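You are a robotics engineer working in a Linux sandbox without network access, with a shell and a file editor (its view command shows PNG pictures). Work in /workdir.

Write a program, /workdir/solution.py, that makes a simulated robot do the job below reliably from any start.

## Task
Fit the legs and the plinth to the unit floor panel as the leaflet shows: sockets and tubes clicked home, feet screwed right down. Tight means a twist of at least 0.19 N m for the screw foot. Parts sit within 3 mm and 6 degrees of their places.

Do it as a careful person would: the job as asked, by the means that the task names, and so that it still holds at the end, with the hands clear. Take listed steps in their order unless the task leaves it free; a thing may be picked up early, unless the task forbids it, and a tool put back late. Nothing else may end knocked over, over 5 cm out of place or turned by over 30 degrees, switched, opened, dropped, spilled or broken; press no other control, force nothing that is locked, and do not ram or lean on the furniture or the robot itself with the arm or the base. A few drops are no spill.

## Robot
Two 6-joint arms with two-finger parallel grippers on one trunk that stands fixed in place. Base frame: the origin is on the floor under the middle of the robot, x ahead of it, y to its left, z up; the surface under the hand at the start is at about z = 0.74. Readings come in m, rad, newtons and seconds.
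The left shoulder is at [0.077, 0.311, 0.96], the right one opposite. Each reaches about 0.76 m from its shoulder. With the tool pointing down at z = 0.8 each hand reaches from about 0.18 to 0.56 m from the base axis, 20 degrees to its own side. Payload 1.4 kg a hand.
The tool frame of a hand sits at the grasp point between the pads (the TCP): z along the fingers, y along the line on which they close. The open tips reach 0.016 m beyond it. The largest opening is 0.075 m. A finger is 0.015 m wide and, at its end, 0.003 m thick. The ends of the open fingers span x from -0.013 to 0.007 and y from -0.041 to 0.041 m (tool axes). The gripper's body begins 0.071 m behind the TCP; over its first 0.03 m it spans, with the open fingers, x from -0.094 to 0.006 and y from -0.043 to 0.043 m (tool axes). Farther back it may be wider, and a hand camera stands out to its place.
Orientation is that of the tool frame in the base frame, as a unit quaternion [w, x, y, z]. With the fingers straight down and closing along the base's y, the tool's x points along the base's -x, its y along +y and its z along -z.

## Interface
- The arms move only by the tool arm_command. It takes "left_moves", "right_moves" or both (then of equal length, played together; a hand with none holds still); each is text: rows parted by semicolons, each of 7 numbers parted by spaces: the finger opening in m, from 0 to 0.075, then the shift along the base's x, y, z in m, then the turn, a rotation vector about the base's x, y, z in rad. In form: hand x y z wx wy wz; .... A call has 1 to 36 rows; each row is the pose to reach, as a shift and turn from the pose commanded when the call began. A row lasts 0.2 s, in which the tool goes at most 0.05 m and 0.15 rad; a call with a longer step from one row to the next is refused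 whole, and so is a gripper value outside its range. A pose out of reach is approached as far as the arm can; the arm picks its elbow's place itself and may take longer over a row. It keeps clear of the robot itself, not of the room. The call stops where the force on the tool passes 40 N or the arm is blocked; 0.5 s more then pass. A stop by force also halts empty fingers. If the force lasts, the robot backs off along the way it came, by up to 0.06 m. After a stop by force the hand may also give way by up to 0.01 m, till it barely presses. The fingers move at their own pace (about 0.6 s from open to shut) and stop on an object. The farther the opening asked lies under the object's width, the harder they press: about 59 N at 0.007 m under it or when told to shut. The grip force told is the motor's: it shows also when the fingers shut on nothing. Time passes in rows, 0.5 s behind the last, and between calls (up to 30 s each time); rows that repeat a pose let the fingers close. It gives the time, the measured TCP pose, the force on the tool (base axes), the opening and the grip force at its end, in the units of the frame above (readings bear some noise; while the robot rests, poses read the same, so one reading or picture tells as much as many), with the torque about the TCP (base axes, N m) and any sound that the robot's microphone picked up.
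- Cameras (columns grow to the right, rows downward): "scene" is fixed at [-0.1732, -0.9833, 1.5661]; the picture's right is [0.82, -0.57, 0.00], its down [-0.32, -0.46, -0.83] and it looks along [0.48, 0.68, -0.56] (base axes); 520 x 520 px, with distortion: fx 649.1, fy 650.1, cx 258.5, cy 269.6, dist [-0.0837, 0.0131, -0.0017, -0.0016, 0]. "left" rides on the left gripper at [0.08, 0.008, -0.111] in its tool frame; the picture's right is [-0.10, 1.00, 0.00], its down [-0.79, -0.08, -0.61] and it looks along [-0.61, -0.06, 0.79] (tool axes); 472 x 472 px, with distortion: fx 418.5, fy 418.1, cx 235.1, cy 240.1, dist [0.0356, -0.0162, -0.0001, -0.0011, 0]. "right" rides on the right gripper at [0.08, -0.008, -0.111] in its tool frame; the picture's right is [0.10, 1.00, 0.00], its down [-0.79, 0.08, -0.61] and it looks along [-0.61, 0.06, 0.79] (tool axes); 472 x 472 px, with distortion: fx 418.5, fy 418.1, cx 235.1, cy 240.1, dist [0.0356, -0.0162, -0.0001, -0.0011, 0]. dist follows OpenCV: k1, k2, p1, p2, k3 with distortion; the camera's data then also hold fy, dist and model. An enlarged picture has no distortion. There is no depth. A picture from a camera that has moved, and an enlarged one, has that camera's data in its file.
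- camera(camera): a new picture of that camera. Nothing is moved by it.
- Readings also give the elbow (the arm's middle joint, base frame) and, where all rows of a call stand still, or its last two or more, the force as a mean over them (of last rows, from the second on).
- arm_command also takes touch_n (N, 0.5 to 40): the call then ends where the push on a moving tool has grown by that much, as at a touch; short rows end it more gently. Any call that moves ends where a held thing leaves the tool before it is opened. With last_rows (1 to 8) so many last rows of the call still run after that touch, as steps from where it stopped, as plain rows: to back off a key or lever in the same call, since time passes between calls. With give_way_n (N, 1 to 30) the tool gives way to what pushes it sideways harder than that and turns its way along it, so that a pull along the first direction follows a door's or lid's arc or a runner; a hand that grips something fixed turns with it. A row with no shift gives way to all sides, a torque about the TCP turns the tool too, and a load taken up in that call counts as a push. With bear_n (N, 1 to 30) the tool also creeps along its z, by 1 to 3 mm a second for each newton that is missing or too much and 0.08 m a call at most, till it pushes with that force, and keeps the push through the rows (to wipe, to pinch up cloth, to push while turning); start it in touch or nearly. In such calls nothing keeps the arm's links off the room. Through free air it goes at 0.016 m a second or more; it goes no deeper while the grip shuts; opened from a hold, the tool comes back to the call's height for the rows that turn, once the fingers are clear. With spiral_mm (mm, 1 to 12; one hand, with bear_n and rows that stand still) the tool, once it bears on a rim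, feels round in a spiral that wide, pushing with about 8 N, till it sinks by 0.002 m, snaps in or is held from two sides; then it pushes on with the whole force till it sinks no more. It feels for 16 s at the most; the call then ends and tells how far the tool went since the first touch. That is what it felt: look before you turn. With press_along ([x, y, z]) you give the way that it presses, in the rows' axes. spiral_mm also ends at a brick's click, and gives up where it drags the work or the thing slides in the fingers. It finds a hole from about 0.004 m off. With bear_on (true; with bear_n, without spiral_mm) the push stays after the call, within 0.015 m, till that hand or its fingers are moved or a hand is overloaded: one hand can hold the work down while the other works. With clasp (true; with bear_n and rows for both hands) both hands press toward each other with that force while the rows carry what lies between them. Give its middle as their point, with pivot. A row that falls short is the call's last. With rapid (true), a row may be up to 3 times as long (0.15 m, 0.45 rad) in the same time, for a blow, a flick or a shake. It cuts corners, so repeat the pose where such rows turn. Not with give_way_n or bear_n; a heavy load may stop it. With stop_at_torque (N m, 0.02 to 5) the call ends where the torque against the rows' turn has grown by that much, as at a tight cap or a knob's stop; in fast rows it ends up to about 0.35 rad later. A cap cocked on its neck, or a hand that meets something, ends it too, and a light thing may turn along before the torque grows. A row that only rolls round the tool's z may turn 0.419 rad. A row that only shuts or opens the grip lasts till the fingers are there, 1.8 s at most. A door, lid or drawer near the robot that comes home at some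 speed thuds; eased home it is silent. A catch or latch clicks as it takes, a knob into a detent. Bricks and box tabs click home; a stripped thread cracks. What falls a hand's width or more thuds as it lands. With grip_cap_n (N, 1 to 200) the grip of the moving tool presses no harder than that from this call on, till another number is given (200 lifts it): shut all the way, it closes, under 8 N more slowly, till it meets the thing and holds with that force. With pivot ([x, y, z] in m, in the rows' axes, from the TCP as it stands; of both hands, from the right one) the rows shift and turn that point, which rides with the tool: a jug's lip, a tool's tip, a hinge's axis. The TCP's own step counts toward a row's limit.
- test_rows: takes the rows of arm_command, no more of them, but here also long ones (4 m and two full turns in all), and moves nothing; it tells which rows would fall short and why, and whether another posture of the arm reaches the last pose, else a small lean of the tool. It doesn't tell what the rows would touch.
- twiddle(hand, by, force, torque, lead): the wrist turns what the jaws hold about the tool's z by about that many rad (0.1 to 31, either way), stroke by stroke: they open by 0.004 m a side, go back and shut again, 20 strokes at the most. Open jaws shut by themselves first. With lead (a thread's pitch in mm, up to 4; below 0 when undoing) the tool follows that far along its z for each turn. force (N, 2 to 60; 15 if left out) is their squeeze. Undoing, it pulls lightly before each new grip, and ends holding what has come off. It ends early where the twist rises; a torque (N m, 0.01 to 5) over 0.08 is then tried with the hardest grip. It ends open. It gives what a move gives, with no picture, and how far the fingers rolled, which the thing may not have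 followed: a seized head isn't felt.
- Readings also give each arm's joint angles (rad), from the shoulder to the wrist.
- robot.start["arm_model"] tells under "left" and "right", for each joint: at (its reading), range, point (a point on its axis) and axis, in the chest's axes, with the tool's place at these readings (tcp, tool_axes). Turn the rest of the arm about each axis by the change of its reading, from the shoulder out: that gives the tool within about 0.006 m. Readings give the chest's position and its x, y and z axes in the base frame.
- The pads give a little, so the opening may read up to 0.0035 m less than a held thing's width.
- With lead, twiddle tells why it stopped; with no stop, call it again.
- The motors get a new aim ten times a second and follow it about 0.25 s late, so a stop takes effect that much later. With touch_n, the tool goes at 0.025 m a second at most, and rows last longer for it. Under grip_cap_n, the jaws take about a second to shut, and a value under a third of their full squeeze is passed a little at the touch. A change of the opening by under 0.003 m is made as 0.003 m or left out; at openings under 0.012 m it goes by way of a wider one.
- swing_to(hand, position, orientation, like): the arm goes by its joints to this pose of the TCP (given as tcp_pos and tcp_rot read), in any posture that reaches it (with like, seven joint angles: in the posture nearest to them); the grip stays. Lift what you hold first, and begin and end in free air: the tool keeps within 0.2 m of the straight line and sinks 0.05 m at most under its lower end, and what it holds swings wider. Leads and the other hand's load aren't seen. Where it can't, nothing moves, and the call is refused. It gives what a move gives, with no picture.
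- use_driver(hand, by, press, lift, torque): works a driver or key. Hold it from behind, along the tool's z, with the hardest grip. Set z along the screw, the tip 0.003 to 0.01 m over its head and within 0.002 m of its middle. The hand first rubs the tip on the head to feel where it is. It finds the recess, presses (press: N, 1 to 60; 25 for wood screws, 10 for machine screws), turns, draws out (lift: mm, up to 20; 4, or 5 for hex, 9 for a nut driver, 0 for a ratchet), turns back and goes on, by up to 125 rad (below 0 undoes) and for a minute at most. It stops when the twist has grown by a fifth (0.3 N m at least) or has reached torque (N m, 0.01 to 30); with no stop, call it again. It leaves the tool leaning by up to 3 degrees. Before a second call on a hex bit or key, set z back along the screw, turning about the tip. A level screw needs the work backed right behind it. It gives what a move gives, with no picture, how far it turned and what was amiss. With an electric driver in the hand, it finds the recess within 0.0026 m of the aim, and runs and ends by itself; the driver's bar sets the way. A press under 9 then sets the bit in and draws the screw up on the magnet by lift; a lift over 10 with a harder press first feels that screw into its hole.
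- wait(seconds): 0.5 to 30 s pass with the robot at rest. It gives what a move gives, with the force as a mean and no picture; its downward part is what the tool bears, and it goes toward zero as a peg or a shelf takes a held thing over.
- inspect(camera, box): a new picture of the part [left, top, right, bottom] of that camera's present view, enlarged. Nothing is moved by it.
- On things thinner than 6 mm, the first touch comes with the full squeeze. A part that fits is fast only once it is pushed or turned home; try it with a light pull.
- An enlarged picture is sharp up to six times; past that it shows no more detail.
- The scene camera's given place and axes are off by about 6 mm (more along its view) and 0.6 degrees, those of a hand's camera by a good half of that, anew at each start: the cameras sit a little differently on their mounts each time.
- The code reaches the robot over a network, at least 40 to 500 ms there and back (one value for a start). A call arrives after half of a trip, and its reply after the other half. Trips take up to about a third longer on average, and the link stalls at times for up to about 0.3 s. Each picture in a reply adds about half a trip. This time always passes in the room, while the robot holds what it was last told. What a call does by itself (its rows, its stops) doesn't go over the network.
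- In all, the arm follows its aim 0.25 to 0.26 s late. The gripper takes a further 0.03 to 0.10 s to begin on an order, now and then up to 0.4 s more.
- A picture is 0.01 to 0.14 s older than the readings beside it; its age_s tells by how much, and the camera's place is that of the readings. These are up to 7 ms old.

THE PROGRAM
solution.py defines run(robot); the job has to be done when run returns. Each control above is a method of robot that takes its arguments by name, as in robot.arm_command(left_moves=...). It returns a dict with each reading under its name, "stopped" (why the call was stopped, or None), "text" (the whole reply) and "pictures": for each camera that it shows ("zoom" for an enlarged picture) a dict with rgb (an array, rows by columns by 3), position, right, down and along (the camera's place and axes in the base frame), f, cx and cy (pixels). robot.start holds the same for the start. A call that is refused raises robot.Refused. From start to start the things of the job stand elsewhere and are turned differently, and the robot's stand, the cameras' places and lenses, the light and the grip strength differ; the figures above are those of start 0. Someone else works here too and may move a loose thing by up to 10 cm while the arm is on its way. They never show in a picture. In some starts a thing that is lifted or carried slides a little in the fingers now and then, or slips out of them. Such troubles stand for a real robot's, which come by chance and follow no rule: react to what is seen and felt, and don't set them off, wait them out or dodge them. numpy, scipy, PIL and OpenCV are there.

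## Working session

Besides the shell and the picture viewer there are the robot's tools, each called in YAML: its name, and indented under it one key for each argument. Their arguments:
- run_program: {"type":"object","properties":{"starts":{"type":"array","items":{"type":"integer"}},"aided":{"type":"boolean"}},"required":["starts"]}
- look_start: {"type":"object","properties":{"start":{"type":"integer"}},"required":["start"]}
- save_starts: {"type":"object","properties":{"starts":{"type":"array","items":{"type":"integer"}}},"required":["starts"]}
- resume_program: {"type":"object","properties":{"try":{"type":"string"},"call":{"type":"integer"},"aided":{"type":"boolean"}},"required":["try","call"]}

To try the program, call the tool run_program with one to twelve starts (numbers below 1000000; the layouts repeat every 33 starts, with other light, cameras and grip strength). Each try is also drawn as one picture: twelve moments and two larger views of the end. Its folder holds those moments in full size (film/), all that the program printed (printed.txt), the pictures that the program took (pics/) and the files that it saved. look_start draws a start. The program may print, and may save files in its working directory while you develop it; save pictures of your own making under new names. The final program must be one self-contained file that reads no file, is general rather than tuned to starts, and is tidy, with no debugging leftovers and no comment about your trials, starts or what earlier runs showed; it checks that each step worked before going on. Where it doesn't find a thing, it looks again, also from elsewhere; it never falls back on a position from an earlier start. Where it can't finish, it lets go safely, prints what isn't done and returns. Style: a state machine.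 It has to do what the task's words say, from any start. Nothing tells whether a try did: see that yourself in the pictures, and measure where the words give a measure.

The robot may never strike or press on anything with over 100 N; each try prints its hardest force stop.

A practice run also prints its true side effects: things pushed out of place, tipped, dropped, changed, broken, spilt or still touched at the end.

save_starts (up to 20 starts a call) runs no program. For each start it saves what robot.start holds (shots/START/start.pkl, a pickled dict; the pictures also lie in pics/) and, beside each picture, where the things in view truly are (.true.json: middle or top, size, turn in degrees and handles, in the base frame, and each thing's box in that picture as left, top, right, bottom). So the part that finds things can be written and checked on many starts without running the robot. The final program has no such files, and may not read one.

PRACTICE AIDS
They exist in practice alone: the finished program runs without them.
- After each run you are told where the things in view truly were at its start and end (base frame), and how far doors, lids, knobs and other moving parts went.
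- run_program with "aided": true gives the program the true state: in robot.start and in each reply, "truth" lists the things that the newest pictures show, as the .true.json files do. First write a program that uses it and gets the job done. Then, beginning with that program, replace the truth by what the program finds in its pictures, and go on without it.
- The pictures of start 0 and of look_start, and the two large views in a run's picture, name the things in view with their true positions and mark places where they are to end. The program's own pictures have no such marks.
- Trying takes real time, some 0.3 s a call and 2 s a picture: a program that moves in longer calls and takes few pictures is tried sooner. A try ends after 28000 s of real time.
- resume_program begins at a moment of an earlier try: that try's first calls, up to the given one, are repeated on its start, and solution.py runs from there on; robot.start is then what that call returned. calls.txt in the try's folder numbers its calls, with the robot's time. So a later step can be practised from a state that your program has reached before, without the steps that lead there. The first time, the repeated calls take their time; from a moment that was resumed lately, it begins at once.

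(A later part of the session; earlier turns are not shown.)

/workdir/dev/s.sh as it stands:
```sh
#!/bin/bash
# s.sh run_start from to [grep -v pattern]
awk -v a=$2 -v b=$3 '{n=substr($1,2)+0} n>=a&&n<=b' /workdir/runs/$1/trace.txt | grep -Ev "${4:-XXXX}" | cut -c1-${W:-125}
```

```bash
cd /workdir && cat src/70_handling.py src/90_job.py
```

```text
# ---------------------------------------------------------------- taking and leaving a part

def relocate(rig, view, part):
    """Takes the part's pose from a close view."""
    others = in_front(rig.obstacles(part), view, part.middle)
    fit = best_fit([view], part.kind, part.pose, freedom(part, 0.004), others)
    if part.kind is CLIP:
        turned = [Fit([view], CLIP, fit.pose @ spin("z", turn * DEG), freedom(part, 0.004), (10, 6, 3, 2), others)
                  for turn in range(20, 360, 20)]
        fit = max([fit] + turned, key=lambda other: other.matched + 6 * (other is fit))
    say("  relocate", part.kind.name, (between(part.pose, fit.pose) * 1e3).round(0), fit.matched, round(fit.share, 2))  # dev
    keep("relocate", view, [Thing(part.kind, fit.pose)])  # dev
    if fit.share < (0.45 if part.kind.tone == "black" else 0.3):
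        raise Setback(f"the {part.kind.name} is not where it was", part.middle)
    part.pose = fit.pose


def sight_load(rig, arm):
    """Takes a picture, and from it how the load sits in the fingers."""
    view, load = rig.look(arm), arm.load
    others = [thing for thing in rig.things if thing.kind.tone == load.kind.tone]
    fit = best_fit([view], load.kind, view.tool @ load.pose, [0.002] * 3 + [0.02] * 3, others, origin(view.tool))
    say("  in hand", (between(view.tool @ load.pose, fit.pose) * 1e3).round(1), fit.matched, round(fit.share, 2))  # dev
    keep("hand", view, [Thing(load.kind, fit.pose)])  # dev
    if fit.share > 0.3:
        load.pose = inverse(view.tool) @ fit.pose
    return view


def reach_for(rig, arm, tool):
    """Lowers the open hand to the pose, where it may brush something."""
    above = way_out(tool, LIFT)[0]
    for _ in range(3):
        rig.slide(arm, above)
        rig.settle(arm, above, 0.003 + arm.vagueness)
        arm.push = np.zeros(6)
        rig.slide(arm, tool, step=0.007)
        rig.settle(arm, tool, 0.002 + 0.7 * arm.vagueness)
        say("  reach", (between(tool, arm.tool) * 1e3).round(1))  # dev
        if norm(origin(tool) - origin(arm.tool)) < 0.0045 + 0.5 * arm.vagueness:
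            return
        rig.slide(arm, way_out(arm.tool, LIFT)[0], hold=0)
        arm.push = None
    arm.failures.append(tool)
    raise Setback(f"something is in the {arm.name} hand's way", origin(tool))


def grasp(rig, move):
    """Shuts the fingers on the part. Returns False, with the part left alone, if a close look calls for another plan."""
    arm, part = move.arm, move.part
    arm.opening = move.opening
    rig.travel(arm, arm.solve(way_out(part.pose @ move.grip, LIFT)[1])[0])
    view, planned = rig.look(arm), part.pose
    relocate(rig, view, part)
    change, tool = between(planned, part.pose), part.pose @ move.grip
    if (part.kind is TUBE and tell_ends(part, [view], rig.obstacles(part)) or norm(change[:3]) > 0.008
            or norm(change[3:]) > 12 * DEG or arm.solve(tool)[1] < 0.005):
        return False
    reach_for(rig, arm, tool)
    rig.set_jaws({arm: 0.0}, move.squeeze)
    say("  shut", round(arm.width, 4), (between(tool, arm.tool) * 1e3).round(1), arm.force)  # dev
    if not move.width - 0.006 < arm.width < move.width + 0.004:
        let_go(rig, arm, move.opening, LIFT)
        arm.failures.append(tool)
        raise Setback(f"the {part.kind.name} was missed", part.middle)
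    aside = inverse(arm.tool) @ tool
    aside[1, 3] = 0.0
    rig.things.remove(part)
    arm.load, arm.held_width, part.pose = part, arm.width, aside @ inverse(move.grip)
    return True


def lift(rig, arm):
    risen = moved(arm.tool, (LIFT + 0.005) * UP)
    rig.slide(arm, risen, hold=0)
    arm.push = None
    rig.slide(arm, way_out(risen, 0)[1])
    sight_load(rig, arm)


def low_ways(arm, start, things):
    """Tool poses nearer the arm to which a foot can be drawn from the start, upright or leaning a little."""
    foot, level = Thing(FOOT, start @ arm.load.pose), unit(np.cross(UP, axis_of(start, "z")))
    for by in ways_nearer(arm, foot, things, (0.1, 0.08, 0.06, 0.04)):
        for lean in (0, 9 * DEG):
            end = twisted(start, np.r_[by, lean * level], origin(foot.pose))
            joints, room = arm.solve(glide(start, end))
            if lean_of(foot.pose) < 0.2 and room.min() > 0.01 and clearance(arm, joints, things, 0.028).min() > 0:
                yield end
                break


def draw_nearer(rig, arm):
    """Stands a foot that is held by its rim nearer, keeping it low so that a slip does no harm. False: there is no room."""
    start, floor = moved(arm.tool, 0.004 * UP), (arm.tool @ arm.load.pose)[2, 3]
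    ends = list(itertools.islice(low_ways(arm, start, sighted(rig.things)), 10))
    if not ends:
        return False

    def left_at(tool):
        return Thing(FOOT, FOOT.resting(*origin(tool @ arm.load.pose)[:2], max(floor, TABLE)))

    end = min(ends, key=lambda tool: Station([arm], left_at(tool), rig.things, "source").taking.min())
    say("  DRAW", between(start, end).round(3))  # dev
    rig.slide(arm, start, end, moved(end, -0.004 * UP), step=0.004)
    rig.things.append(left_at(arm.tool))
    let_go(rig, arm, opening_for(arm.held_width), LIFT)
    return True


def drag(rig, arm, start, end, opening):
    """Draws a thing along between or under the fingers."""
    arm.opening = opening
    above = moved(start, LIFT * UP)
    rig.travel(arm, arm.solve(way_out(above, 0)[1])[0])
    rig.slide(arm, above)
    rig.settle(arm, above, 0.003 + arm.vagueness)
    arm.push = np.zeros(6)
    rig.slide(arm, start, end, step=0.003)
    let_go(rig, arm, opening, LIFT)


def let_go(rig, arm, opening, rise):
    """Opens the fingers and draws the hand clear."""
    arm.load = None
    rig.set_jaws({arm: opening})
    risen, out = way_out(arm.tool, rise)
    rig.slide(arm, risen, hold=0)
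    arm.push = None
    rig.slide(arm, out)


def best_tool(rig, arm, poses, rise, fussy):
    """The easiest tool pose that puts the load at one of the poses, turned about its axis if it is round; or None."""
    turns = YAWS[:1] if arm.load.kind is CLIP else spin("z", np.arange(0, 360, 5) * DEG)
    tools = (np.reshape(poses, (-1, 1, 4, 4)) @ turns @ inverse(arm.load.pose)).reshape(-1, 4, 4)
    costs = effort(arm, tools, rise, rig.things, opening_for(arm.held_width), fussy, 0.2)
    return tools[np.argmin(costs)] if np.isfinite(costs).any() else None


def set_down(rig, arm, rest=None):
    """Leaves the load at a pose in which it rests; or else wherever and however that is easiest.

    If the fingers stand out below it, it is let go from a little higher.
    """
    part = arm.load
    anywhere = rests_at(part.kind, free_spots(rig.arms, rig.panel.pose, rig.things), (0,) + LEANING_RESTS[part.kind])
    for gap, rests in itertools.product((0, 0.004, 0.01), (rest, anywhere)):
        tool = None if rests is None else best_tool(rig, arm, shift(z=gap) @ np.reshape(rests, (-1, 4, 4)), LIFT, 1.0)
        if tool is not None:
            break
    else:
        raise Setback(f"no place for the {part.kind.name}")
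    rest = moved(tool @ part.pose, -gap * UP)
    rig.travel(arm, arm.solve(way_out(tool, LIFT)[1])[0])
    sight_load(rig, arm)
    tool = moved(rest, gap * UP) @ inverse(part.pose)
    rig.slide(arm, moved(tool, LIFT * UP), moved(tool, 0.01 * UP))
    arm.push = np.zeros(6)
    rig.slide(arm, moved(tool, -0.004 * UP), step=0.004)
    say("  down", (between(tool, arm.tool) * 1e3).round(1), arm.force)  # dev
    part.pose = moved(rest, (origin(arm.tool @ part.pose) - origin(rest)) * (1, 1, 0))
    if part.kind is FOOT and lean_of(rest) < 20 * DEG:
        part.pose = FOOT.resting(*origin(part.pose)[:2], place(rest, FOOT.corners)[:, 2].min())
    rig.things.append(part)
    let_go(rig, arm, opening_for(arm.held_width), LIFT)


def put_down_here(rig, arm):
    """Lowers the load onto whatever is below it, and lets go."""
    for _ in range(12):
        gap = clearance(arm, arm.joints, rig.obstacles(*rig.loose(PLINTH)), load=arm.load)
        if gap < 0.002 or rig.slide(arm, moved(arm.tool, -gap * UP), step=0.006)["stopped"]:
            break
    let_go(rig, arm, opening_for(arm.held_width), LIFT)
# ---------------------------------------------------------------- the job

STEPS = [(kind, hole) for kind, count in ((SOCKET, 4), (TUBE, 4), (CLIP, 2), (FOOT, 4), (PLINTH, 1)) for hole in range(count)]
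CLOSING = ["finish", "release", "withdraw", "report"]
MOST_PLANS, MOST_SETBACKS, MOST_NUDGES = 16, 9, 4


class Job:
    """A state machine: each state is a method that returns the name of the next."""

    def __init__(self, robot):
        self.rig = Rig(robot)
        self.state, self.step, self.slid_from, self.nudges = "calibrate", STEPS[0], [], 0
        self.move = self.dragging = self.carry = self.doubtful = None
        self.views, self.plans, self.setbacks = [], dict.fromkeys(STEPS, 0), dict.fromkeys(STEPS, 0)

    def advance(self):
        try:
            self.state = getattr(self, self.state)()
        except (Setback, self.rig.robot.Refused, ValueError, IndexError) as setback:
            print(f"{self.state}: {setback}")
            say("SETBACK", self.state, setback, "" if isinstance(setback, Setback) else traceback.format_exc())  # dev
            if getattr(setback, "where", None) is not None:
                self.doubtful = setback.where
            self.setbacks[self.step] += 1
            if self.state in CLOSING:
                self.state = CLOSING[CLOSING.index(self.state) + 1]
            else:
                self.state = "recover" if self.setbacks[self.step] < MOST_SETBACKS else "finish"

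    def undone(self):
        return [step for step in STEPS if not any(part.home for part in self.rig.fitted(*step))]

    def calibrate(self):
        rig, unseen = self.rig, [Thing(UNSEEN, shift()), Thing(UNSEEN_WALL, shift())]
        rig.things, self.views = rig.things[:1] + unseen, []
        for arm in rig.arms:
            arm.opening = 0.012
            views = rig.sweep(arm)
            rig.balance(arm.name, views)
            self.views += views
        table = Map(0.005, TABLE + 0.018)
        panel = moved(table.match(table.wood(self.views), PANEL.pieces[0].half[:2], np.arange(0, 180, 4) * DEG)[1], table.height * UP)
        points = origin(panel) + np.column_stack(grid((-0.03, 0.02), (-0.05, 0, 0.05), [0]))
        for arm in rig.arms[::-1]:
            self.views += rig.tour(arm, varied(viewpoints(arm, points, (0.26, 0.42), rig.things, 3000, margin=0.012), 12))
        rig.panel = Thing(PANEL, calibrate(rig.arms, self.views, panel))
        rig.things = rig.obstacles(*unseen) + [rig.panel, Thing(ROOM, shift(*origin(rig.panel.pose)[:2], TABLE))]
        return "survey"

    def survey(self):
        rig, unseen = self.rig, Thing(UNSEEN, shift())
        depth = 0.27 if self.views else 0.3
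        table = (origin(rig.panel.pose)[:2] + (depth - 0.2, 0), (depth, 0.64))
        area = table if self.doubtful is None else (self.doubtful[:2], (0.17, 0.17))
        spots = Map(0.04, TABLE + 0.018, area[0], np.array(area[1]) - 0.02).points
        rig.things.append(unseen)
        try:
            views = self.views + rig.cover(spots[within_reach(spots)], self.views, 4, rig.arms)
        finally:
            rig.things.remove(unseen)
        former = [thing for thing in rig.things if thing.kind.tone not in (None, "wood") and not thing.seat
                  and np.all(np.abs(thing.middle[:2] - area[0]) < np.array(area[1]) - 0.04)]
        rig.things = rig.obstacles(*former) + (find_boards(views, area, rig.panel.pose) if self.views else [])
        wanted = {kind: sum(step[0] is kind for step in STEPS) - sum(thing.kind is kind for thing in rig.things) for kind, _ in STEPS}
        found = find_things(views, area, rig.things, wanted, former, self.doubtful)
        for tube in (thing for thing in found if thing.kind is TUBE):
            tell_ends(tube, views, [thing for thing in found if thing is not tube])
        say("survey", len(views), sum(wanted.values()) - len(found), "missing", [(thing.kind.name, round(lean_of(thing.pose) / DEG)) for thing in found])  # dev
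        if KEEP and sum(wanted.values()) > len(found): dump((views, area, rig.things, wanted, found), f"survey_{SPY.n:04d}.pkl")  # dev
        rig.things += found
        self.views, self.doubtful = [], None
        return "choose"

    def choose(self):
        rig = self.rig
        if not self.undone():
            return "finish"
        self.step = kind, hole = self.undone()[0]
        self.plans[self.step] += 1
        if self.plans[self.step] > MOST_PLANS:
            return "finish"
        if rig.fitted(kind, hole):
            return "screw"
        if not rig.loose(kind):
            raise Setback(f"no {kind.name} is in sight")
        if kind is PLINTH:
            return "check_clips"
        parts = rig.loose(kind)
        for role, drags, may_drag in (("source", tube_drags, kind is TUBE), ("cramped source", pawings, self.setbacks[self.step] > 3)):
            self.move = plan_move(rig.arms, parts, rig.seat(kind, hole), rig.panel.pose, rig.things, role)
            if self.move:
                break
            self.dragging = may_drag and plan_drag(rig.arms, parts, rig.things, drags)
            if self.dragging:
                return "drag"
        else:
            rig.things.remove(parts[0])
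            raise Setback(f"no {kind.name} can be brought to its seat", parts[0].middle if self.setbacks[self.step] % 2 else None)
        say("MOVE", kind.name, hole, self.move.arm.name, self.move.part.middle.round(2), round(lean_of(self.move.part.pose) / DEG), "tilt", round(lean_of(self.move.part.pose @ self.move.grip @ spin("x", np.pi)) / DEG), "final" if self.move.final else ("rest", origin(self.move.goal).round(2), round(lean_of(self.move.goal) / DEG)), round(self.move.cost, 1))  # dev
        return "take"

    def drag(self):
        say("DRAG", self.dragging[0].name, origin(self.dragging[1]).round(3), origin(self.dragging[2]).round(3))  # dev
        drag(self.rig, *self.dragging)
        self.doubtful = origin(self.dragging[2])
        return "survey"

    def take(self):
        if not grasp(self.rig, self.move) or self.move.squeeze == GENTLE and draw_nearer(self.rig, self.move.arm):
            return "choose"
        lift(self.rig, self.move.arm)
        return "insert" if self.move.final else "set_down"

    def set_down(self):
        set_down(self.rig, self.move.arm, None if self.move.final else self.move.goal)
        return "choose"

    def insert(self):
        rig, arm, (kind, hole) = self.rig, self.move.arm, self.step
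        tool = best_tool(rig, arm, rig.seat(kind, hole), SEATS[kind][1] + HOVER, FUSSY)
        if tool is None:
            return "set_down"
        say("  fitting tilt", round(lean_of(tool @ spin("x", np.pi)) / DEG))  # dev
        fitting = Fitting(rig, arm, hole, tool)
        fitting.feel_in()
        fitting.send_home()
        return "choose"

    def screw(self):
        arm = screw_down(self.rig, self.rig.fitted(*self.step)[0])
        self.rig.find_panel([arm])
        verdict(self.rig, arm, self.rig.fitted(*self.step)[0])  # dev
        return "choose"

    def check_clips(self):
        rig = self.rig
        for clip in rig.fitted(CLIP):
            sight_clip(rig, clip)
        look_at_plinth(rig, rig.loose(PLINTH)[0])
        return "take_plinth" if abs(worst_turn(rig)) < CLIP_LEEWAY or blocks_clips(rig, rig.loose(PLINTH)[0]) else "turn_clip"

    def turn_clip(self):
        arm = turn_clip(self.rig, max(self.rig.fitted(CLIP), key=lambda clip: abs(turn_of(self.rig, clip))))
        self.rig.find_panel([arm])
        return "choose"

    def take_plinth(self):
        plinth = self.rig.loose(PLINTH)[0]
        self.carry = plan_carry(self.rig, plinth, self.slid_from)
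        say("CARRY", describe(self.carry))  # dev
        if not self.carry.lifted:
            self.slid_from.append(plinth.pose)
            self.carry.slide(plinth)
            self.rig.find_panel(self.rig.arms[:1])
            return "choose"
        self.carry.take(plinth)
        if self.carry.final:
            return "hang_plinth"
        self.carry.lower(self.carry.goal)
        return "choose"

    def hang_plinth(self):
        self.carry.stand(self.carry.hang())
        self.nudges = 0
        return "check_plinth"

    def check_plinth(self):
        rig, plinth = self.rig, self.carry.plinth
        misses = np.array([sight_pin(rig, hole, plinth)[1] for hole in (0, 1)])
        plinth.pose = rig.seat(PLINTH, 0) @ shift(*misses.mean(0))
        for clip in rig.fitted(CLIP):
            clip.pose = rig.seat(*clip.seat) @ spin("z", -misses[clip.seat[1], 0] / EYE[0, 1])
            sight_clip(rig, clip)
        if norm(misses - eye_offsets(rig)).max() > 0.0075 or np.abs(misses[:, 1]).max() > 0.0045 or self.nudges > MOST_NUDGES:
            raise Setback("the plinth is not at its seat with its pins in the eyes", plinth.middle)
        if abs(misses[:, 0].mean()) > 0.0016 + 0.0002 * self.nudges:
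            return "nudge_plinth"
        plinth.seat, plinth.home = self.step, True
        return "choose"

    def nudge_plinth(self):
        self.nudges += 1
        set_straight(self.rig, self.carry.plinth)
        return "check_plinth"

    def recover(self):
        rig = self.rig
        if not rig.panel:
            return "calibrate"
        holders = [arm for arm in rig.arms if arm.load]
        again = self.setbacks[self.step] % 3 > 0
        if holders and holders[0].load.kind is PLINTH:
            if again and self.carry.final and len(holders) == len(self.carry.grips):
                return "hang_plinth"
            self.empty_hands()
            return "recover"
        for arm in rig.arms:
            rig.back_off(arm)
        rig.find_panel([arm for arm in rig.arms if not arm.load])
        if holders and again and self.move.final:
            return "insert"
        self.empty_hands()
        return "choose" if holders else "survey"

    def empty_hands(self):
        for arm in self.rig.arms:
            if arm.load and arm.load.kind is PLINTH:
                self.carry.lower(parking(self.rig) if self.carry.final else self.carry.goal)
            elif arm.load:
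                set_down(self.rig, arm)

    def finish(self):
        self.empty_hands()
        return "withdraw"

    def release(self):
        for arm in self.rig.arms:
            if arm.load:
                put_down_here(self.rig, arm)
        return "withdraw"

    def withdraw(self):
        for arm in self.rig.arms:
            self.rig.back_off(arm)
        for arm in self.rig.arms:
            self.rig.park(arm)
        return "report"

    def report(self):
        names = [f"{kind.name} {hole + 1}" for kind, hole in self.undone()]
        print("not done: " + ", ".join(names) if names else "legs and plinth are fitted")
        say("END", names[:1], sum(self.setbacks.values()), "setbacks")  # dev
        return "done"


def run(robot):
    job = Job(robot)
    while job.state != "done":
        job.advance()
```

```bash
cd /workdir && W=190 dev/s.sh 065_start225 262 1200 | head -125
```

```text
[263 473s]   in hand [ 0.2 -0.2  0.1 -0.7 -0.1  0. ] 11 0.5500
[265 473s]   panel [-0.3  0.1  0.6  0.1  0.8 -7.9] 63 0.9400
[265 473s]   sight side seat 111 0.6300 held 52 0.5800 [ 0.2  0.  -0. ] meas [ 4.1  0.8 -0.8] upd [ 3.3 -0.5 -0. ] sd [1.5 2.3 1.4]
[265 473s]   sight own  seat 57 0.9500 held 12 0.6000 [ 0.  -0.1  0. ] meas [-1.3 -2.3  1. ] upd [-1.3 -2.2  1.2] sd [0.6 0.6 0.7]
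[266 475s]   hover [-0.5 -0.6] [-1.4  1.   1.  -1.   1.4 -1.3]
[267 477s]   peck aim [0. 0.] at [ 0.8 -0.7] sunk 7.3000 [1.1 0.2 1.8]
[270 484s]   press 10 sunk 17.6000 lean 0.3000 [-1.4  0.2 15.2]
[271 485s]   ! arm_command None | heard: snap
[271 485s]   press 16 sunk 18.1000 lean 0.5000 [-1.3 -0.2 21.4]
[272 486s]   press 0 sunk 19.3000 lean 0.3000 [-0.1  1.9  7.1]
[276 491s]   TRUE leg tube [ 0.3 -0.6  0.2] yaw -97 tilt 0 panel [0.455, 0.058] -2.0000
[276 491s] MOVE tube 1 right [ 0.41 -0.24  0.76] 90 tilt 30 ('rest', array([0.46, 0.04, 0.76]), 0) 1.9000
[279 501s]   relocate tube [ -1.   0.  -4. -85. -16.  19.] 96 0.6600
[279 501s]   ends [ 0.41 -0.24  0.76] 4.8000
[281 505s]   reach [ 0.3 -0.1  0.3 -4.   1.5  0.8]
[282 506s]   shut 0.0309 [-0.4  0.1 -0.5 -4.   1.5  0.8] [-0.1  1.4  2. ]
[285 509s]   in hand [ 0.   1.4 -1.1 18.4  1.4 -8.1] 85 1.0000
[286 514s]   ! arm_command stopped in row 14 (right hand): the held thing left the tool; the commanded pose is now the measured one | stopped in row 14 (right hand): the held thing left the 
[286 514s] SETBACK set_down a part slipped out of the right hand 
[287 517s]   ! arm_command None | heard: thud
[290 521s]   find_panel 2 [ 0.3 -0.2  0.   0.   0.  -6.2] [np.float64(0.93), np.float64(0.82)]
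[315 566s]   former [('tube', np.float64(0.0))]
[315 566s]   ends [ 0.31 -0.28  0.76] -1.3000
[315 566s] survey 12 1 missing [('tube', 90)]
[315 566s] MOVE tube 1 right [ 0.31 -0.28  0.76] 90 tilt 30 ('rest', array([0.46, 0.04, 0.76]), 0) 1.8000
[318 579s]   relocate tube [-2. -0.  0.  7. -2. 12.] 77 0.5300
[318 579s]   ends [ 0.31 -0.28  0.76] 1.3000
[321 584s]   reach [ 0.8  0.4  0.2  1.2 -4.5  0.4]
[322 585s]   shut 0.0303 [ 0.8  0.4  0.2  1.2 -4.5  0.4] [ 2.9 -1.6 -0.3]
[325 588s]   in hand [ -0.3  -0.   -4.2 -10.1  -7.    2. ] 67 0.7900
[327 595s]   in hand [-0.  -0.1 -0.1  0.1 -2.3 -0.3] 68 0.9200
[329 599s]   down [ 0.2  1.6 -1.3  4.1 -5.7  1.7] [0.2 0.  3.5]
[332 603s] MOVE tube 1 left [0.46 0.04 0.81] 0 tilt 20 final 1.0000
[335 614s]   relocate tube [ 3. -3.  0.  2.  1.  0.] 42 0.4000
[335 614s] SETBACK take the tube is not where it was 
[342 634s]   find_panel 2 [1.1 1.1 0.  0.  0.  1.4] [np.float64(0.99), np.float64(0.94)]
[372 691s]   former [('tube', np.float64(0.4))]
[372 691s]   ends [0.46 0.04 0.81] 7.3000
[372 691s] survey 14 1 missing [('tube', 1)]
[372 691s] MOVE tube 1 left [0.46 0.04 0.81] 1 tilt 21 final 1.0000
[374 698s]   relocate tube [-0. -0. -0. -5.  8. -0.] 42 0.4000
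[374 698s] SETBACK take the tube is not where it was 
[381 719s]   find_panel 2 [-0.8 -0.3  0.   0.   0.  -2.3] [np.float64(0.91), np.float64(0.49)]
[409 774s]   former [('tube', np.float64(0.32))]
[409 774s]   ends [0.46 0.04 0.81] 5.5000
[409 774s] survey 13 1 missing [('tube', 0)]
[409 774s] MOVE tube 1 left [0.46 0.04 0.81] 0 tilt 20 final 1.0000
[411 781s]   relocate tube [ 1.  0. -0.  1.  3. -0.] 50 0.4700
[411 781s]   ends [0.46 0.04 0.81] 5.5000
[413 784s]   reach [ 0.   1.  -0.6 -1.4  4.1 -2.4]
[414 786s]   shut 0.0306 [-0.4  0.8 -1.5 -2.   6.9 -3.2] [-1.2  0.8  1.9]
[417 789s]   in hand [ -0.2  -1.   -0.6 -10.6   5.8  -0.3] 50 0.8600
[417 789s]   fitting tilt 20
[420 798s]   in hand [ 0.1  0.3 -0.1  7.7 -3.2 -0.2] 33 0.8900
[422 798s]   panel [-0.7 -0.3 -0.  -0.  -0.3  3.2] 26 0.5300
[422 798s]   sight side seat 129 0.6800 held 90 0.9300 [ 0.3  0.3 -0. ] meas [ 1.  -0.2 -3.8] upd [ 1.3 -3.2 -2.3] sd [0.6 2.7 1.3]
[422 798s]   sight own  seat 51 0.9400 held 33 0.9200 [-0.  0.  0.] meas [-1.1  0.8  0.3] upd [-0.1  0.4 -0.2] sd [0.6 0.6 0.7]
[423 800s]   hover [1.  1.8] [ 0.9 -0.7  1.  -1.  -1.2 -0. ]
[424 802s]   peck aim [0. 0.] at [-0.5 -0.5] sunk 8.7000 [1.7 0.1 1.6]
[427 811s]   press 10 sunk 18.5000 lean 0.3000 [ 7.4 -2.1  9.3]
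[428 812s]   press 16 sunk 15.4000 lean 0.3000 [-2.7  1.4 19.2]
[429 813s]   ! arm_command None | heard: snap
[429 813s]   press 21 sunk 19.6000 lean 0.4000 [ 1.6 -0.2 27.3]
[430 815s]   press 0 sunk 19.8000 lean 0.1000 [ 3.8 -2.1 -0.1]
[434 820s]   TRUE leg tube [ 0.4 -1.3  0.2] yaw 83 tilt 0 panel [0.455, 0.058] -2.0000
[434 820s] MOVE tube 2 left [0.36 0.27 0.76] 90 tilt 30 ('rest', array([0.48, 0.46, 0.74]), 0) 2.4000
[436 827s]   relocate tube [-2. -1. -0. -0.  7. -5.] 91 0.8500
[436 827s]   ends [0.36 0.27 0.76] 4.8000
[438 830s]   reach [-0.  -0.3 -1.3  3.8  0.2 -3.4]
[439 832s]   shut 0.0309 [-0.1 -0.7 -1.3  2.1  0.5 -4.4] [ 0.3 -1.3  2.1]
[442 835s]   in hand [  0.7  -0.7  -1.   -0.1  -5.  -11.5] 95 0.9400
[444 842s]   in hand [-0.1 -0.2  0.1 -4.5  2.1 -0.8] 98 0.9600
[446 846s]   down [ 1.3 -0.5 -1.9 -2.2 -0.8 -1.8] [-3.7 -5.3  3.2]
[449 850s] MOVE tube 2 left [0.48 0.46 0.79] 0 tilt 0 final 0.3000
[451 858s]   relocate tube [ 1. -1.  0. 16.  4. -0.] 105 1.0000
[451 858s]   ends [0.48 0.46 0.79] 10.2000
[453 862s]   reach [-0.5 -0.2 -1.4 -0.9  1.6 -1.3]
[454 864s]   shut 0.0309 [-0.7 -0.2 -1.8 -0.9  1.6 -0.3] [ 0.2 -0.7  3.5]
[457 867s]   in hand [ 0.7 -0.1 -0.6  0.8 -1.7  0.3] 48 1.0000
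[457 867s]   fitting tilt 0
[460 878s]   in hand [ 0.   0.  -0.  -0.2  0.4  0. ] 9 0.4500
[462 878s]   panel [-0.2 -1.5  1.8  1.4 -0.1  5.8] 82 0.9200
[462 878s]   sight side seat 110 0.6600 held 19 0.4500 [ 0.1 -0.1  0. ] meas [ 1.2  1.9 -0.3] upd [1.2 1.  0.1] sd [0.6 2.7 1.4]
[462 878s]   sight own  seat 59 0.9400 held 8 0.4000 [-0.  0.  0.] meas [-0.2 -5.5  1.5] upd [-0.5 -4.2  2. ] sd [0.6 1.3 0.9]
[463 881s]   hover [-0.7  0.1] [-1.   1.1  0.7 -0.7  1.  -1.4]
[464 883s]   peck aim [0. 0.] at [ 0.4 -0.8] sunk 8.9000 [-0.1 -0.7  2.7]
[467 891s]   press 10 sunk 16.5000 lean 0.2000 [-5.5  4.7 13.2]
[468 892s]   ! arm_command None | heard: snap
[468 892s]   press 16 sunk 16.5000 lean 0.2000 [ 2.3 -1.7 22.4]
[469 894s]   press 0 sunk 18.7000 lean 0.2000 [0.1 0.2 5.4]
[473 898s]   TRUE leg tube [-0.5  1.3  0.2] yaw 84 tilt 0 panel [0.455, 0.058] -2.0000
[473 898s] SETBACK choose no tube is in sight 
[479 918s]   find_panel 2 [ 0.4  0.4  0.   0.   0.  -9.7] [np.float64(1.02), np.float64(0.97)]
[521 996s]   former [('plinth', np.float64(0.73)), ('foot', np.float64(0.85)), ('foot', np.float64(0.86)), ('foot', np.float64(0.95)), ('foot', np.float64(0.95)), ('clip', np.float64(0.79)),
[521 996s] survey 20 1 missing [('plinth', 1), ('foot', 0), ('foot', 0), ('foot', 0), ('foot', 0), ('clip', 0), ('clip', 0)]
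[521 996s] SETBACK choose no tube is in sight 
[526 1008s]   find_panel 2 [ 0.2  0.5  0.   0.   0.  10.3] [np.float64(0.95), np.float64(0.9)]
[567 1079s]   former [('plinth', np.float64(0.74)), ('foot', np.float64(1.0)), ('foot', np.float64(0.87)), ('foot', np.float64(0.97)), ('foot', np.float64(0.99)), ('clip', np.float64(0.73)),
[567 1079s] survey 20 1 missing [('plinth', 1), ('foot', 0), ('foot', 0), ('foot', 0), ('foot', 0), ('clip', 0), ('clip', 0)]
[567 1079s] SETBACK choose no tube is in sight 
[575 1106s]   find_panel 3 [-0.5 -0.4  0.   0.   0.  -3.5] [np.float64(1.01), np.float64(0.96)]
[617 1181s]   former [('plinth', np.float64(0.84)), ('foot', np.float64(0.97)), ('foot', np.float64(0.97)), ('foot', np.float64(0.98)), ('foot', np.float64(0.99)), ('clip', np.float64(0.7)),
[617 1181s] survey 20 1 missing [('plinth', 1), ('foot', 0), ('foot', 0), ('foot', 0), ('foot', 0), ('clip', 0), ('clip', 0)]
[617 1181s] SETBACK choose no tube is in sight 
[623 1199s]   find_panel 2 [ 0.6 -1.   0.   0.   0.   1.1] [np.float64(0.98), np.float64(0.93)]
[665 1276s]   former [('plinth', np.float64(0.78)), ('foot', np.float64(0.93)), ('foot', np.float64(0.8)), ('foot', np.float64(0.96)), ('foot', np.float64(0.93)), ('clip', np.float64(0.79)),
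[665 1276s] survey 20 1 missing [('plinth', 1), ('foot', 0), ('foot', 0), ('foot', 0), ('foot', 0), ('clip', 0), ('clip', 0)]
[665 1276s] SETBACK choose no tube is in sight 
[673 1300s]   find_panel 3 [ 0.8  3.5  0.   0.   0.  -5.8] [np.float64(1.02), np.float64(0.97)]
[715 1382s]   former [('plinth', np.float64(0.87)), ('foot', np.float64(0.98)), ('foot', np.float64(0.98)), ('foot', np.float64(0.99)), ('foot', np.float64(0.97)), ('clip', np.float64(0.78))
[715 1382s] survey 20 1 missing [('plinth', 1), ('foot', 0), ('foot', 0), ('foot', 0), ('foot', 0), ('clip', 0), ('clip', 0)]
[715 1382s] SETBACK choose no tube is in sight 
[720 1396s]   find_panel 2 [-1.5 -2.4  0.   0.   0.   5.4] [np.float64(0.99), np.float64(0.96)]
[761 1472s]   former [('plinth', np.float64(0.79)), ('foot', np.float64(0.99)), ('foot', np.float64(0.87)), ('foot', np.float64(1.0)), ('foot', np.float64(0.98)), ('clip', np.float64(0.8)), 
[761 1472s] survey 20 1 missing [('plinth', 1), ('foot', 0), ('foot', 0), ('foot', 0), ('foot', 0), ('clip', 0), ('clip', 0)]
[761 1472s] SETBACK choose no tube is in sight 
[766 1486s]   find_panel 2 [-0.3  0.3  0.   0.   0.   3.6] [np.float64(0.95), np.float64(0.9)]
[807 1562s]   former [('plinth', np.float64(0.81)), ('foot', np.float64(1.0)), ('foot', np.float64(0.98)), ('foot', np.float64(0.98)), ('foot', np.float64(0.99)), ('clip', np.float64(0.78)),
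[807 1562s] survey 20 1 missing [('plinth', 1), ('foot', 0), ('foot', 0), ('foot', 0), ('foot', 0), ('clip', 0), ('clip', 0)]
[807 1562s] SETBACK choose no tube is in sight 
[813 1580s]   find_panel 2 [ 2.8 -1.3  0.   0.   0.  -5.8] [np.float64(0.86), np.float64(0.8)]
[855 1657s]   former [('plinth', np.float64(0.81)), ('foot', np.float64(0.98)), ('foot', np.float64(0.98)), ('foot', np.float64(1.0)), ('foot', np.float64(0.98)), ('clip', np.float64(0.77)),
[855 1657s] survey 20 1 missing [('plinth', 1), ('foot', 0), ('foot', 0), ('foot', 0), ('foot', 0), ('clip', 0), ('clip', 0)]
[855 1657s] SETBACK choose no tube is in sight 
[856 1662s] END ['tube 4'] 13 setbacks
```

```bash
cd /workdir && cat dev/lg.py | head -30; python3 dev/lg.py 065_start225 282 289 "leg tube" | cut -c1-260; cat src/60_rig.py
```

```text
# lg.py run_start from to [thing] [text width]: the calls
import pickle,sys,numpy as np,re
np.set_printoptions(precision=3,suppress=True,linewidth=200)
L=pickle.load(open(f'/workdir/runs/{sys.argv[1]}/log.pkl','rb'))
n0=int(re.match(r'\[(\d+)',open(f'/workdir/runs/{sys.argv[1]}/trace.txt').readlines()[-1]).group(1))-len(L)
last=None
for i in range(int(sys.argv[2]),int(sys.argv[3])+1):
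    name,kw,d=L[i-1-n0]; h='left' if 'left_moves' in kw or kw.get('camera')=='left' else 'right'
    rows=kw.get(h+'_moves','').split(';')
    if name=='inspect': print(i,'look',kw['camera'])
    else: print(i,h,len(rows),np.array(d[h+'_tcp_pos']),d[h+'_force'],d[h+'_gripper_width'],d['stopped'] or '',' '.join(l for l in d['text'].split('\n') if not l.startswith(('left_','right_','chest','clock','left joints','right joints')))[:int(sys.argv[5]) if len(sys.argv)>5 else 100])
    if len(sys.argv)>4 and d.get('truth'):
        t=[(t['centre'],t['yaw'],t['tilt']) for t in d['truth'] if sys.argv[4] in t['name']]
        if t!=last: print('    ',t)
        last=t
282 right 1 [ 0.406 -0.271  0.771] [-0.1, 1.4, 2.0] 0.0309  
     [([0.361, 0.263, 0.756], 1.0, 90), ([0.354, -0.161, 0.756], 79.0, 90), ([0.352, 0.109, 0.813], -99.0, 0), ([0.401, -0.245, 0.756], -24.0, 90)]
283 right 3 [ 0.407 -0.271  0.795] [-0.3, 1.1, -3.4] 0.0309  
     [([0.361, 0.263, 0.756], 1.0, 90), ([0.354, -0.161, 0.756], 79.0, 90), ([0.352, 0.109, 0.813], -99.0, 0), ([0.402, -0.246, 0.78], 170.0, 90)]
284 right 6 [ 0.406 -0.28   0.835] [-1.3, 1.2, -4.5] 0.0309  
     [([0.361, 0.263, 0.756], 1.0, 90), ([0.354, -0.161, 0.756], 79.0, 90), ([0.352, 0.109, 0.813], -99.0, 0), ([0.402, -0.254, 0.819], 56.0, 90)]
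285 look right
     [([0.361, 0.263, 0.756], 1.0, 90), ([0.354, -0.161, 0.756], 79.0, 90), ([0.352, 0.109, 0.813], -99.0, 0), ([0.402, -0.254, 0.819], 52.0, 90)]
286 right 30 [ 0.449 -0.147  0.839] [-0.2, -0.1, -0.7] 0.0 stopped in row 14 (right hand): the held thing left the tool; the commanded pose is now the measured one stopped in row 14 (right hand): the held thing left the tool; the commanded pose is now the meas
     [([0.361, 0.263, 0.756], 1.0, 90), ([0.303, -0.148, 0.756], -14.0, 90), ([0.352, 0.109, 0.813], -99.0, 0), ([0.342, -0.26, 0.756], -154.0, 90)]
287 right 12 [ 0.24  -0.046  0.912] [3.8, 2.6, 1.7] 0.0  heard: thud
     [([0.361, 0.263, 0.756], 1.0, 90), ([0.278, -0.258, 0.016], -163.0, 90), ([0.352, 0.109, 0.813], -99.0, 0), ([0.306, -0.278, 0.756], 25.0, 89)]
288 look right
289 right 14 [ 0.356 -0.079  0.861] [-4.3, -0.7, -0.3] 0.0  
# ---------------------------------------------------------------- moving and looking

class Rig:
    """Both arms with their cameras, and what is known of the things around them."""

    def __init__(self, robot):
        self.robot = robot
        self.arms = [Arm(name, robot.start) for name in ("right", "left")]
        self.casts = {"right": 0.3, "left": 0.3}
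        self.frames = {name: picture["rgb"].shape[:2] for name, picture in robot.start["pictures"].items()}
        self.latest = {}
        self.panel, self.clicks = None, 0
        self.things = [Thing(PLATFORM, shift())]

    def other(self, arm):
        return self.arms[1 - self.arms.index(arm)]

    def obstacles(self, *left_out):
        return [thing for thing in self.things if thing not in left_out]

    def loose(self, kind):
        return [thing for thing in self.things if thing.kind is kind and thing.seat is None]

    def fitted(self, kind=None, hole=None):
        return [thing for thing in self.things if thing.seat and kind in (None, thing.kind) and hole in (None, thing.seat[1])]

    def seat(self, kind, hole):
        return self.panel.pose @ (PLINTH_SEAT if kind is PLINTH else shift(*HOLES[hole] + SEATS[kind][0] * UP))

    def place_panel(self, pose):
        """Takes a new pose of the panel, and with it of all that is fitted to it."""
        change = shift(*origin(pose)[:2], self.panel.pose[2, 3]) @ spin("z", heading(pose)) @ inverse(self.panel.pose)
        for thing in [self.panel] + self.fitted():
            thing.pose = change @ thing.pose

    def resting(self, arm):
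        return np.array([0.45 * arm.side, -0.2, 0.25, 1.35, 0, 0])

    def park(self, arm):
        if np.abs(arm.joints - self.resting(arm)).max() > 0.2:
            self.travel(arm, self.resting(arm), hold=0, alone=False)

    def move(self, paths, hold=2, **options):
        reply = drive(self.robot, paths, hold, **options)
        self.clicks += "snap" in reply["text"] or "click" in reply["text"]
        for arm in paths:
            if arm.load and arm.width < arm.held_width - 0.005:
                where, arm.load = origin(arm.tool), None
                raise Setback(f"a part slipped out of the {arm.name} hand", where)
        return reply

    def slide(self, arm, *tools, step=0.012, hold=2):
        """Goes straight from pose to pose."""
        path = np.vstack([glide(start, end, step) for start, end in zip((arm.tool,) + tools, tools)])
        return self.move({arm: arm.solve(path)[0]}, hold)

    def back_off(self, arm):
        """Draws the hand away from what it is close to."""
        arm.push = None
        tools = way_out(arm.tool, LIFT)
        if clearance(arm, arm.joints, self.things, load=arm.load) < 0.015 and arm.solve(np.array(tools))[1].min() > 0:
            self.slide(arm, *tools)

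    def set_jaws(self, openings, squeeze=FIRM):
        for arm, opening in openings.items():
            arm.opening = opening
        reply = self.robot.arm_command(**{arm.name + "_moves": as_rows(arm.opening, np.zeros((1, 6))) for arm in openings},
                                       grip_cap_n=int(squeeze))
        for arm in openings:
            arm.note(reply)

    def travel(self, arm, goal, hold=2, alone=True):
        """Goes to the joint angles through free air, slowly at the end so that no joint coasts."""
        if alone:
            self.park(self.other(arm))
        for _ in range(4):
            path = route(arm, goal, self.things + [arm_as_thing(self.other(arm))], 100)
            if path is None:
                self.back_off(arm)
                continue
            last_step = goal - np.vstack([arm.joints, path])[-2]
            if not self.move({arm: np.vstack([path[:-1], goal - np.outer((0.45, 0.15, 0), last_step)])}, hold)["stopped"]:
                return
        raise Setback(f"no free way for the {arm.name} arm")

    def settle(self, arm, tool, within=0.0007):
        """Nudges the arm until the tool is at the pose."""
        for _ in range(3):
            miss = between(arm.tool, tool)
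            if norm(miss[:3]) < within and norm(miss[3:]) < 12 * within:
                break
            self.move({arm: arm.solve(tool)[0]})

    def look(self, arm, at=None, field=0.14):
        """A picture by the arm's camera; or an enlarged one that spans so wide a field at a point."""
        box = np.array([0, 0, *self.frames[arm.name][::-1]])
        if at is not None:
            whole = self.latest[arm.name]
            seen = place(inverse(arm.tool @ arm.mount), at[None])[0]
            half = np.clip(whole.focal * field / 2 / seen[2], 45, box[2] / 2)
            middle = np.clip(whole.centre + whole.focal * seen[:2] / seen[2], half, box[2:] - half)
            box = np.r_[middle - half, middle + half].round()
        picture = self.robot.inspect(camera=arm.name, box=[int(edge) for edge in box])["pictures"]["zoom"]
        view = View(picture, arm, self.casts[arm.name])
        if at is None:
            self.latest[arm.name] = view
        else:
            view.white = whole.white
        return view

    def can_travel(self, arm, goal):
        return route(arm, goal, self.things + [arm_as_thing(self.other(arm))]) is not None

    def tour(self, arm, postures):
        """A picture from each posture to which there is a way, nearest first."""
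        postures, views = list(postures), []
        while postures:
            self.park(self.other(arm))
            goal = postures.pop(int(np.argmin([norm(joints - arm.joints) for joints in postures])))
            if self.can_travel(arm, goal):
                self.travel(arm, goal)
                views.append(self.look(arm))
        return views

    def peer(self, points, distances, facing=np.zeros(3)):
        """A picture by a free hand that shows as many of the points as can be, and looks about the given way."""
        options = []
        for arm in (arm for arm in self.arms if not arm.load):
            other = self.other(arm)
            things = self.things + [arm_as_thing(other, None if other.load else self.resting(other))]
            solid = [thing for thing in self.things if thing.kind.tone in ("black", "navy")] + things[-1:]
            for joints in viewpoints(arm, points, distances, things, 4000, margin=0.015)[:120]:
                camera = arm.forward(joints) @ arm.mount
                merit = (self.latest[arm.name].would_show(camera, points, solid).mean() - 0.02 * norm(joints - arm.joints)
                         + 0.6 * unit(points.mean(0) - origin(camera)) @ facing)
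                options.append((merit, arm, joints))
        for _, arm, joints in sorted(options, key=lambda option: -option[0])[:20]:
            if not self.other(arm).load:
                self.park(self.other(arm))
            if self.can_travel(arm, joints):
                self.travel(arm, joints, alone=False)
                return self.look(arm)
        raise Setback("no place to look from")

    def sweep(self, arm):
        """Pictures of the table ahead of the arm, from heights that are safe whatever stands there."""
        postures = []
        for bearing, out in itertools.product((-40, -10, 20), (0.24, 0.4)):
            tools = (shift(*arm.base[:2], 0.955) @ spin("z", bearing * DEG * arm.side) @ shift(out)
                     @ pointing(0, np.arange(-0.4, 0.5, 0.05)))
            joints, room = arm.solve(tools)
            postures.append(joints[np.argmax(room > 0.08)])
        return self.tour(arm, postures)

    def cover(self, points, views, times, arms, worth=0.015, farthest=0.55):
        """More pictures, until each of the points has been seen from so many sides, or no picture is worth while."""
        options = [(view.arm, None, view.pose, view) for view in views]
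        for arm in arms:
            sample = self.latest[arm.name]
            near = points[norm(points - arm.base) < 0.85]
            postures = viewpoints(arm, near, (0.22, farthest - 0.05), self.things, margin=0.015)[:250] if len(near) else []
            options += [(arm, joints, arm.forward(joints) @ arm.mount, sample) for joints in postures]
        rays = np.array([points - origin(pose) for _, _, pose, _ in options])
        solid = [thing for thing in self.things if thing.kind in (PLINTH, TUBE)]
        seen = np.array([sample.would_show(pose, points, solid) for _, _, pose, sample in options]) & (norm(rays) < farthest)
        rays, fresh, counts, chosen = rays / norm(rays)[..., None], seen.copy(), np.zeros(len(points)), []
        for turn in range(len(views) + 20):
            gains = fresh @ np.maximum(times - counts, 0)
            best = turn if turn < len(views) else int(np.argmax(gains))
            if turn >= len(views):
                if gains[best] <= worth * len(points):
                    break
                chosen.append(options[best])
            counts += fresh[best]
            fresh &= ~(seen[best] & (np.sum(rays * rays[best], -1) > np.cos(15 * DEG)))
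        return [view for arm in arms for view in self.tour(arm, [joints for own, joints, _, _ in chosen if own is arm])]

    def find_panel(self, arms):
        """Takes the panel's pose afresh from wide views."""
        half, views = PANEL.pieces[0].half[:2], []
        table = Map(0.004, TABLE + 0.018, origin(self.panel.pose), (0.33, 0.33))
        for around, turn, times, least in ((0.0, 40, 1, 0.78), (0.0, 40, 2, 0.7), (0.1, 80, 2, 0.45)):
            points = np.column_stack(grid(*np.linspace(-half - around, half + around, 6).T, [0]))
            views += self.cover(place(self.panel.pose, points), views, times, arms, 0.08)
            rough = table.match(table.wood(views), half, heading(self.panel.pose) + np.arange(-turn, turn + 1, 2) * DEG)[1]
            options = []
            for start, favour in ((self.panel.pose, 0.05), (moved(rough, table.height * UP), 0)):
                legs = [Thing(part.kind, start @ inverse(self.panel.pose) @ part.pose) for part in self.fitted()]
                found = Thing(PANEL, Fit(views, PANEL, start, [0.01, 0.01, 0, 0, 0, 0.04], (16, 10, 6, 4, 3), legs).pose)
                options.append((agreement(found, views, legs) + favour, found))
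            quality, found = max(options, key=lambda option: option[0])
            say("  find_panel", len(views), (between(self.panel.pose, found.pose) * 1e3).round(1), [round(option[0], 2) for option in options])  # dev
            for view in views: keep(f"wide{views.index(view)}", view, [found])  # dev
            if quality > least:
                return self.place_panel(found.pose)
        raise Setback("the panel is not in sight")

    def balance(self, name, views):
        self.casts[name] = colour_cast(views)
        for view in views:
            view.cast = self.casts[name]
```

```bash
cd /workdir && grep -n -E "CARRY|SETBACK|TRUE.*panel" runs/065_start262/trace.txt | cut -c1-220 | head -50
```

```text
26:[143 254s]   TRUE leg socket [ 0. -0.  0.] yaw 44 tilt 0 panel [0.549, -0.106] -90.0000
44:[169 298s]   TRUE leg socket [ 0. -2.  0.] yaw 1 tilt 0 panel [0.549, -0.106] -90.0000
61:[194 344s]   TRUE leg socket [0. 1. 0.] yaw 189 tilt 0 panel [0.549, -0.106] -90.0000
80:[224 400s]   TRUE leg socket [-1. -0.  0.] yaw 50 tilt 0 panel [0.549, -0.106] -90.0000
110:[263 464s]   TRUE leg tube [0.  0.  0.2] yaw -18 tilt 0 panel [0.549, -0.106] -90.0000
137:[304 540s]   TRUE leg tube [-0.  -2.   0.2] yaw -69 tilt 0 panel [0.549, -0.106] -90.0000
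163:[345 618s]   TRUE leg tube [0.  1.  0.2] yaw 233 tilt 0 panel [0.549, -0.106] -90.0000
183:[374 674s]   TRUE leg tube [ 0.  -1.   0.2] yaw 5 tilt 0 panel [0.549, -0.106] -90.0000
197:[396 720s]   TRUE plinth clip [-0.  1.  0.] yaw 0 tilt 0 panel [0.549, -0.106] -90.0000
212:[420 772s]   TRUE plinth clip [ 1. -2.  0.] yaw 0 tilt 0 panel [0.549, -0.106] -90.0000
229:[444 812s]   TRUE screw foot [ 1.  -0.   0.2] yaw 252 tilt 0 panel [0.549, -0.106] -90.0000
268:[560 1044s]   TRUE screw foot [-0.8 -1.8  0.2] yaw 253 tilt 0 panel [0.549, -0.106] -91.0000
293:[602 1120s]   TRUE screw foot [ 0.2 -0.2  0.2] yaw 93 tilt 0 panel [0.549, -0.106] -91.0000
329:[677 1291s]   TRUE screw foot [ 0.4 -1.3  0.2] yaw 93 tilt 0 panel [0.551, -0.103] -92.0000
350:[707 1363s] SETBACK insert the foot did not go home 
360:[729 1413s]   TRUE screw foot [-0.7  1.1  0.2] yaw 61 tilt 0 panel [0.549, -0.105] -91.0000
391:[800 1577s]   TRUE screw foot [ 0.6 -0.7  0.2] yaw 67 tilt 0 panel [0.55, -0.105] -92.0000
423:[860 1736s]   TRUE screw foot [0.7 0.6 0.2] yaw -69 tilt 0 panel [0.55, -0.105] -92.0000
446:[909 1869s]   TRUE screw foot [0.7 0.6 0.2] yaw -69 tilt 0 panel [0.55, -0.106] -92.0000
449:[913 1874s]   TRUE plinth clip [-0.7 -1.6  0. ] yaw 2 tilt 0 panel [0.55, -0.106] -92.0000
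452:[917 1878s]   TRUE plinth clip [-0.7 -0.3  0. ] yaw 1 tilt 0 panel [0.55, -0.106] -92.0000
454:[920 1889s] CARRY right x0.14 h0.100 t72 m50>35 blind0.3 | left x-0.14 h0.086 t68 m40>40 blind0.3 cost 12.2 z0.75 rest
473:[946 1972s] SETBACK take_plinth a hand slid off the plinth 
481:[996 2077s]   TRUE plinth clip [-0.  -2.6  0. ] yaw 1 tilt 0 panel [0.525, -0.117] -102.0000
484:[1000 2082s]   TRUE plinth clip [-0.8 -1.1  0. ] yaw 2 tilt 0 panel [0.525, -0.117] -102.0000
486:[1002 2088s] SETBACK take_plinth the plinth cannot be brought to its seat 
492:[1056 2198s]   TRUE plinth clip [-0.1 -2.6  0. ] yaw 1 tilt 0 panel [0.525, -0.117] -102.0000
495:[1060 2204s]   TRUE plinth clip [-0.7 -1.1  0. ] yaw 2 tilt 0 panel [0.525, -0.117] -102.0000
497:[1062 2209s] SETBACK take_plinth the plinth cannot be brought to its seat 
503:[1114 2319s]   TRUE plinth clip [-0.  -2.6  0. ] yaw 1 tilt 0 panel [0.525, -0.117] -102.0000
506:[1118 2325s]   TRUE plinth clip [-0.7 -1.1  0. ] yaw 2 tilt 0 panel [0.525, -0.117] -102.0000
508:[1120 2331s] SETBACK take_plinth the plinth cannot be brought to its seat 
515:[1180 2468s]   TRUE plinth clip [-0.  -2.6  0. ] yaw 1 tilt 0 panel [0.525, -0.117] -102.0000
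518:[1184 2473s]   TRUE plinth clip [-0.8 -1.1  0. ] yaw 2 tilt 0 panel [0.525, -0.117] -102.0000
520:[1186 2479s] SETBACK take_plinth the plinth cannot be brought to its seat 
526:[1240 2594s]   TRUE plinth clip [ 0.  -2.6  0. ] yaw 1 tilt 0 panel [0.525, -0.117] -102.0000
529:[1244 2600s]   TRUE plinth clip [-0.9 -1.1  0. ] yaw 2 tilt 0 panel [0.525, -0.117] -102.0000
531:[1246 2606s] SETBACK take_plinth the plinth cannot be brought to its seat 
538:[1302 2731s]   TRUE plinth clip [-0.2 -2.6  0. ] yaw 1 tilt 0 panel [0.525, -0.117] -102.0000
541:[1307 2742s]   TRUE plinth clip [-0.6 -1.1  0. ] yaw 2 tilt 0 panel [0.525, -0.117] -102.0000
543:[1309 2747s] SETBACK take_plinth the plinth cannot be brought to its seat 
549:[1361 2854s]   TRUE plinth clip [-0.2 -2.6  0. ] yaw 1 tilt 0 panel [0.525, -0.117] -102.0000
552:[1365 2860s]   TRUE plinth clip [-0.7 -1.1  0. ] yaw 2 tilt 0 panel [0.525, -0.117] -102.0000
554:[1367 2864s] SETBACK take_plinth the plinth cannot be brought to its seat 
560:[1419 2971s]   TRUE plinth clip [-0.  -2.6  0. ] yaw 1 tilt 0 panel [0.525, -0.117] -102.0000
563:[1423 2976s]   TRUE plinth clip [-0.6 -1.1  0. ] yaw 2 tilt 0 panel [0.525, -0.117] -102.0000
565:[1425 2982s] SETBACK take_plinth the plinth cannot be brought to its seat 
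```

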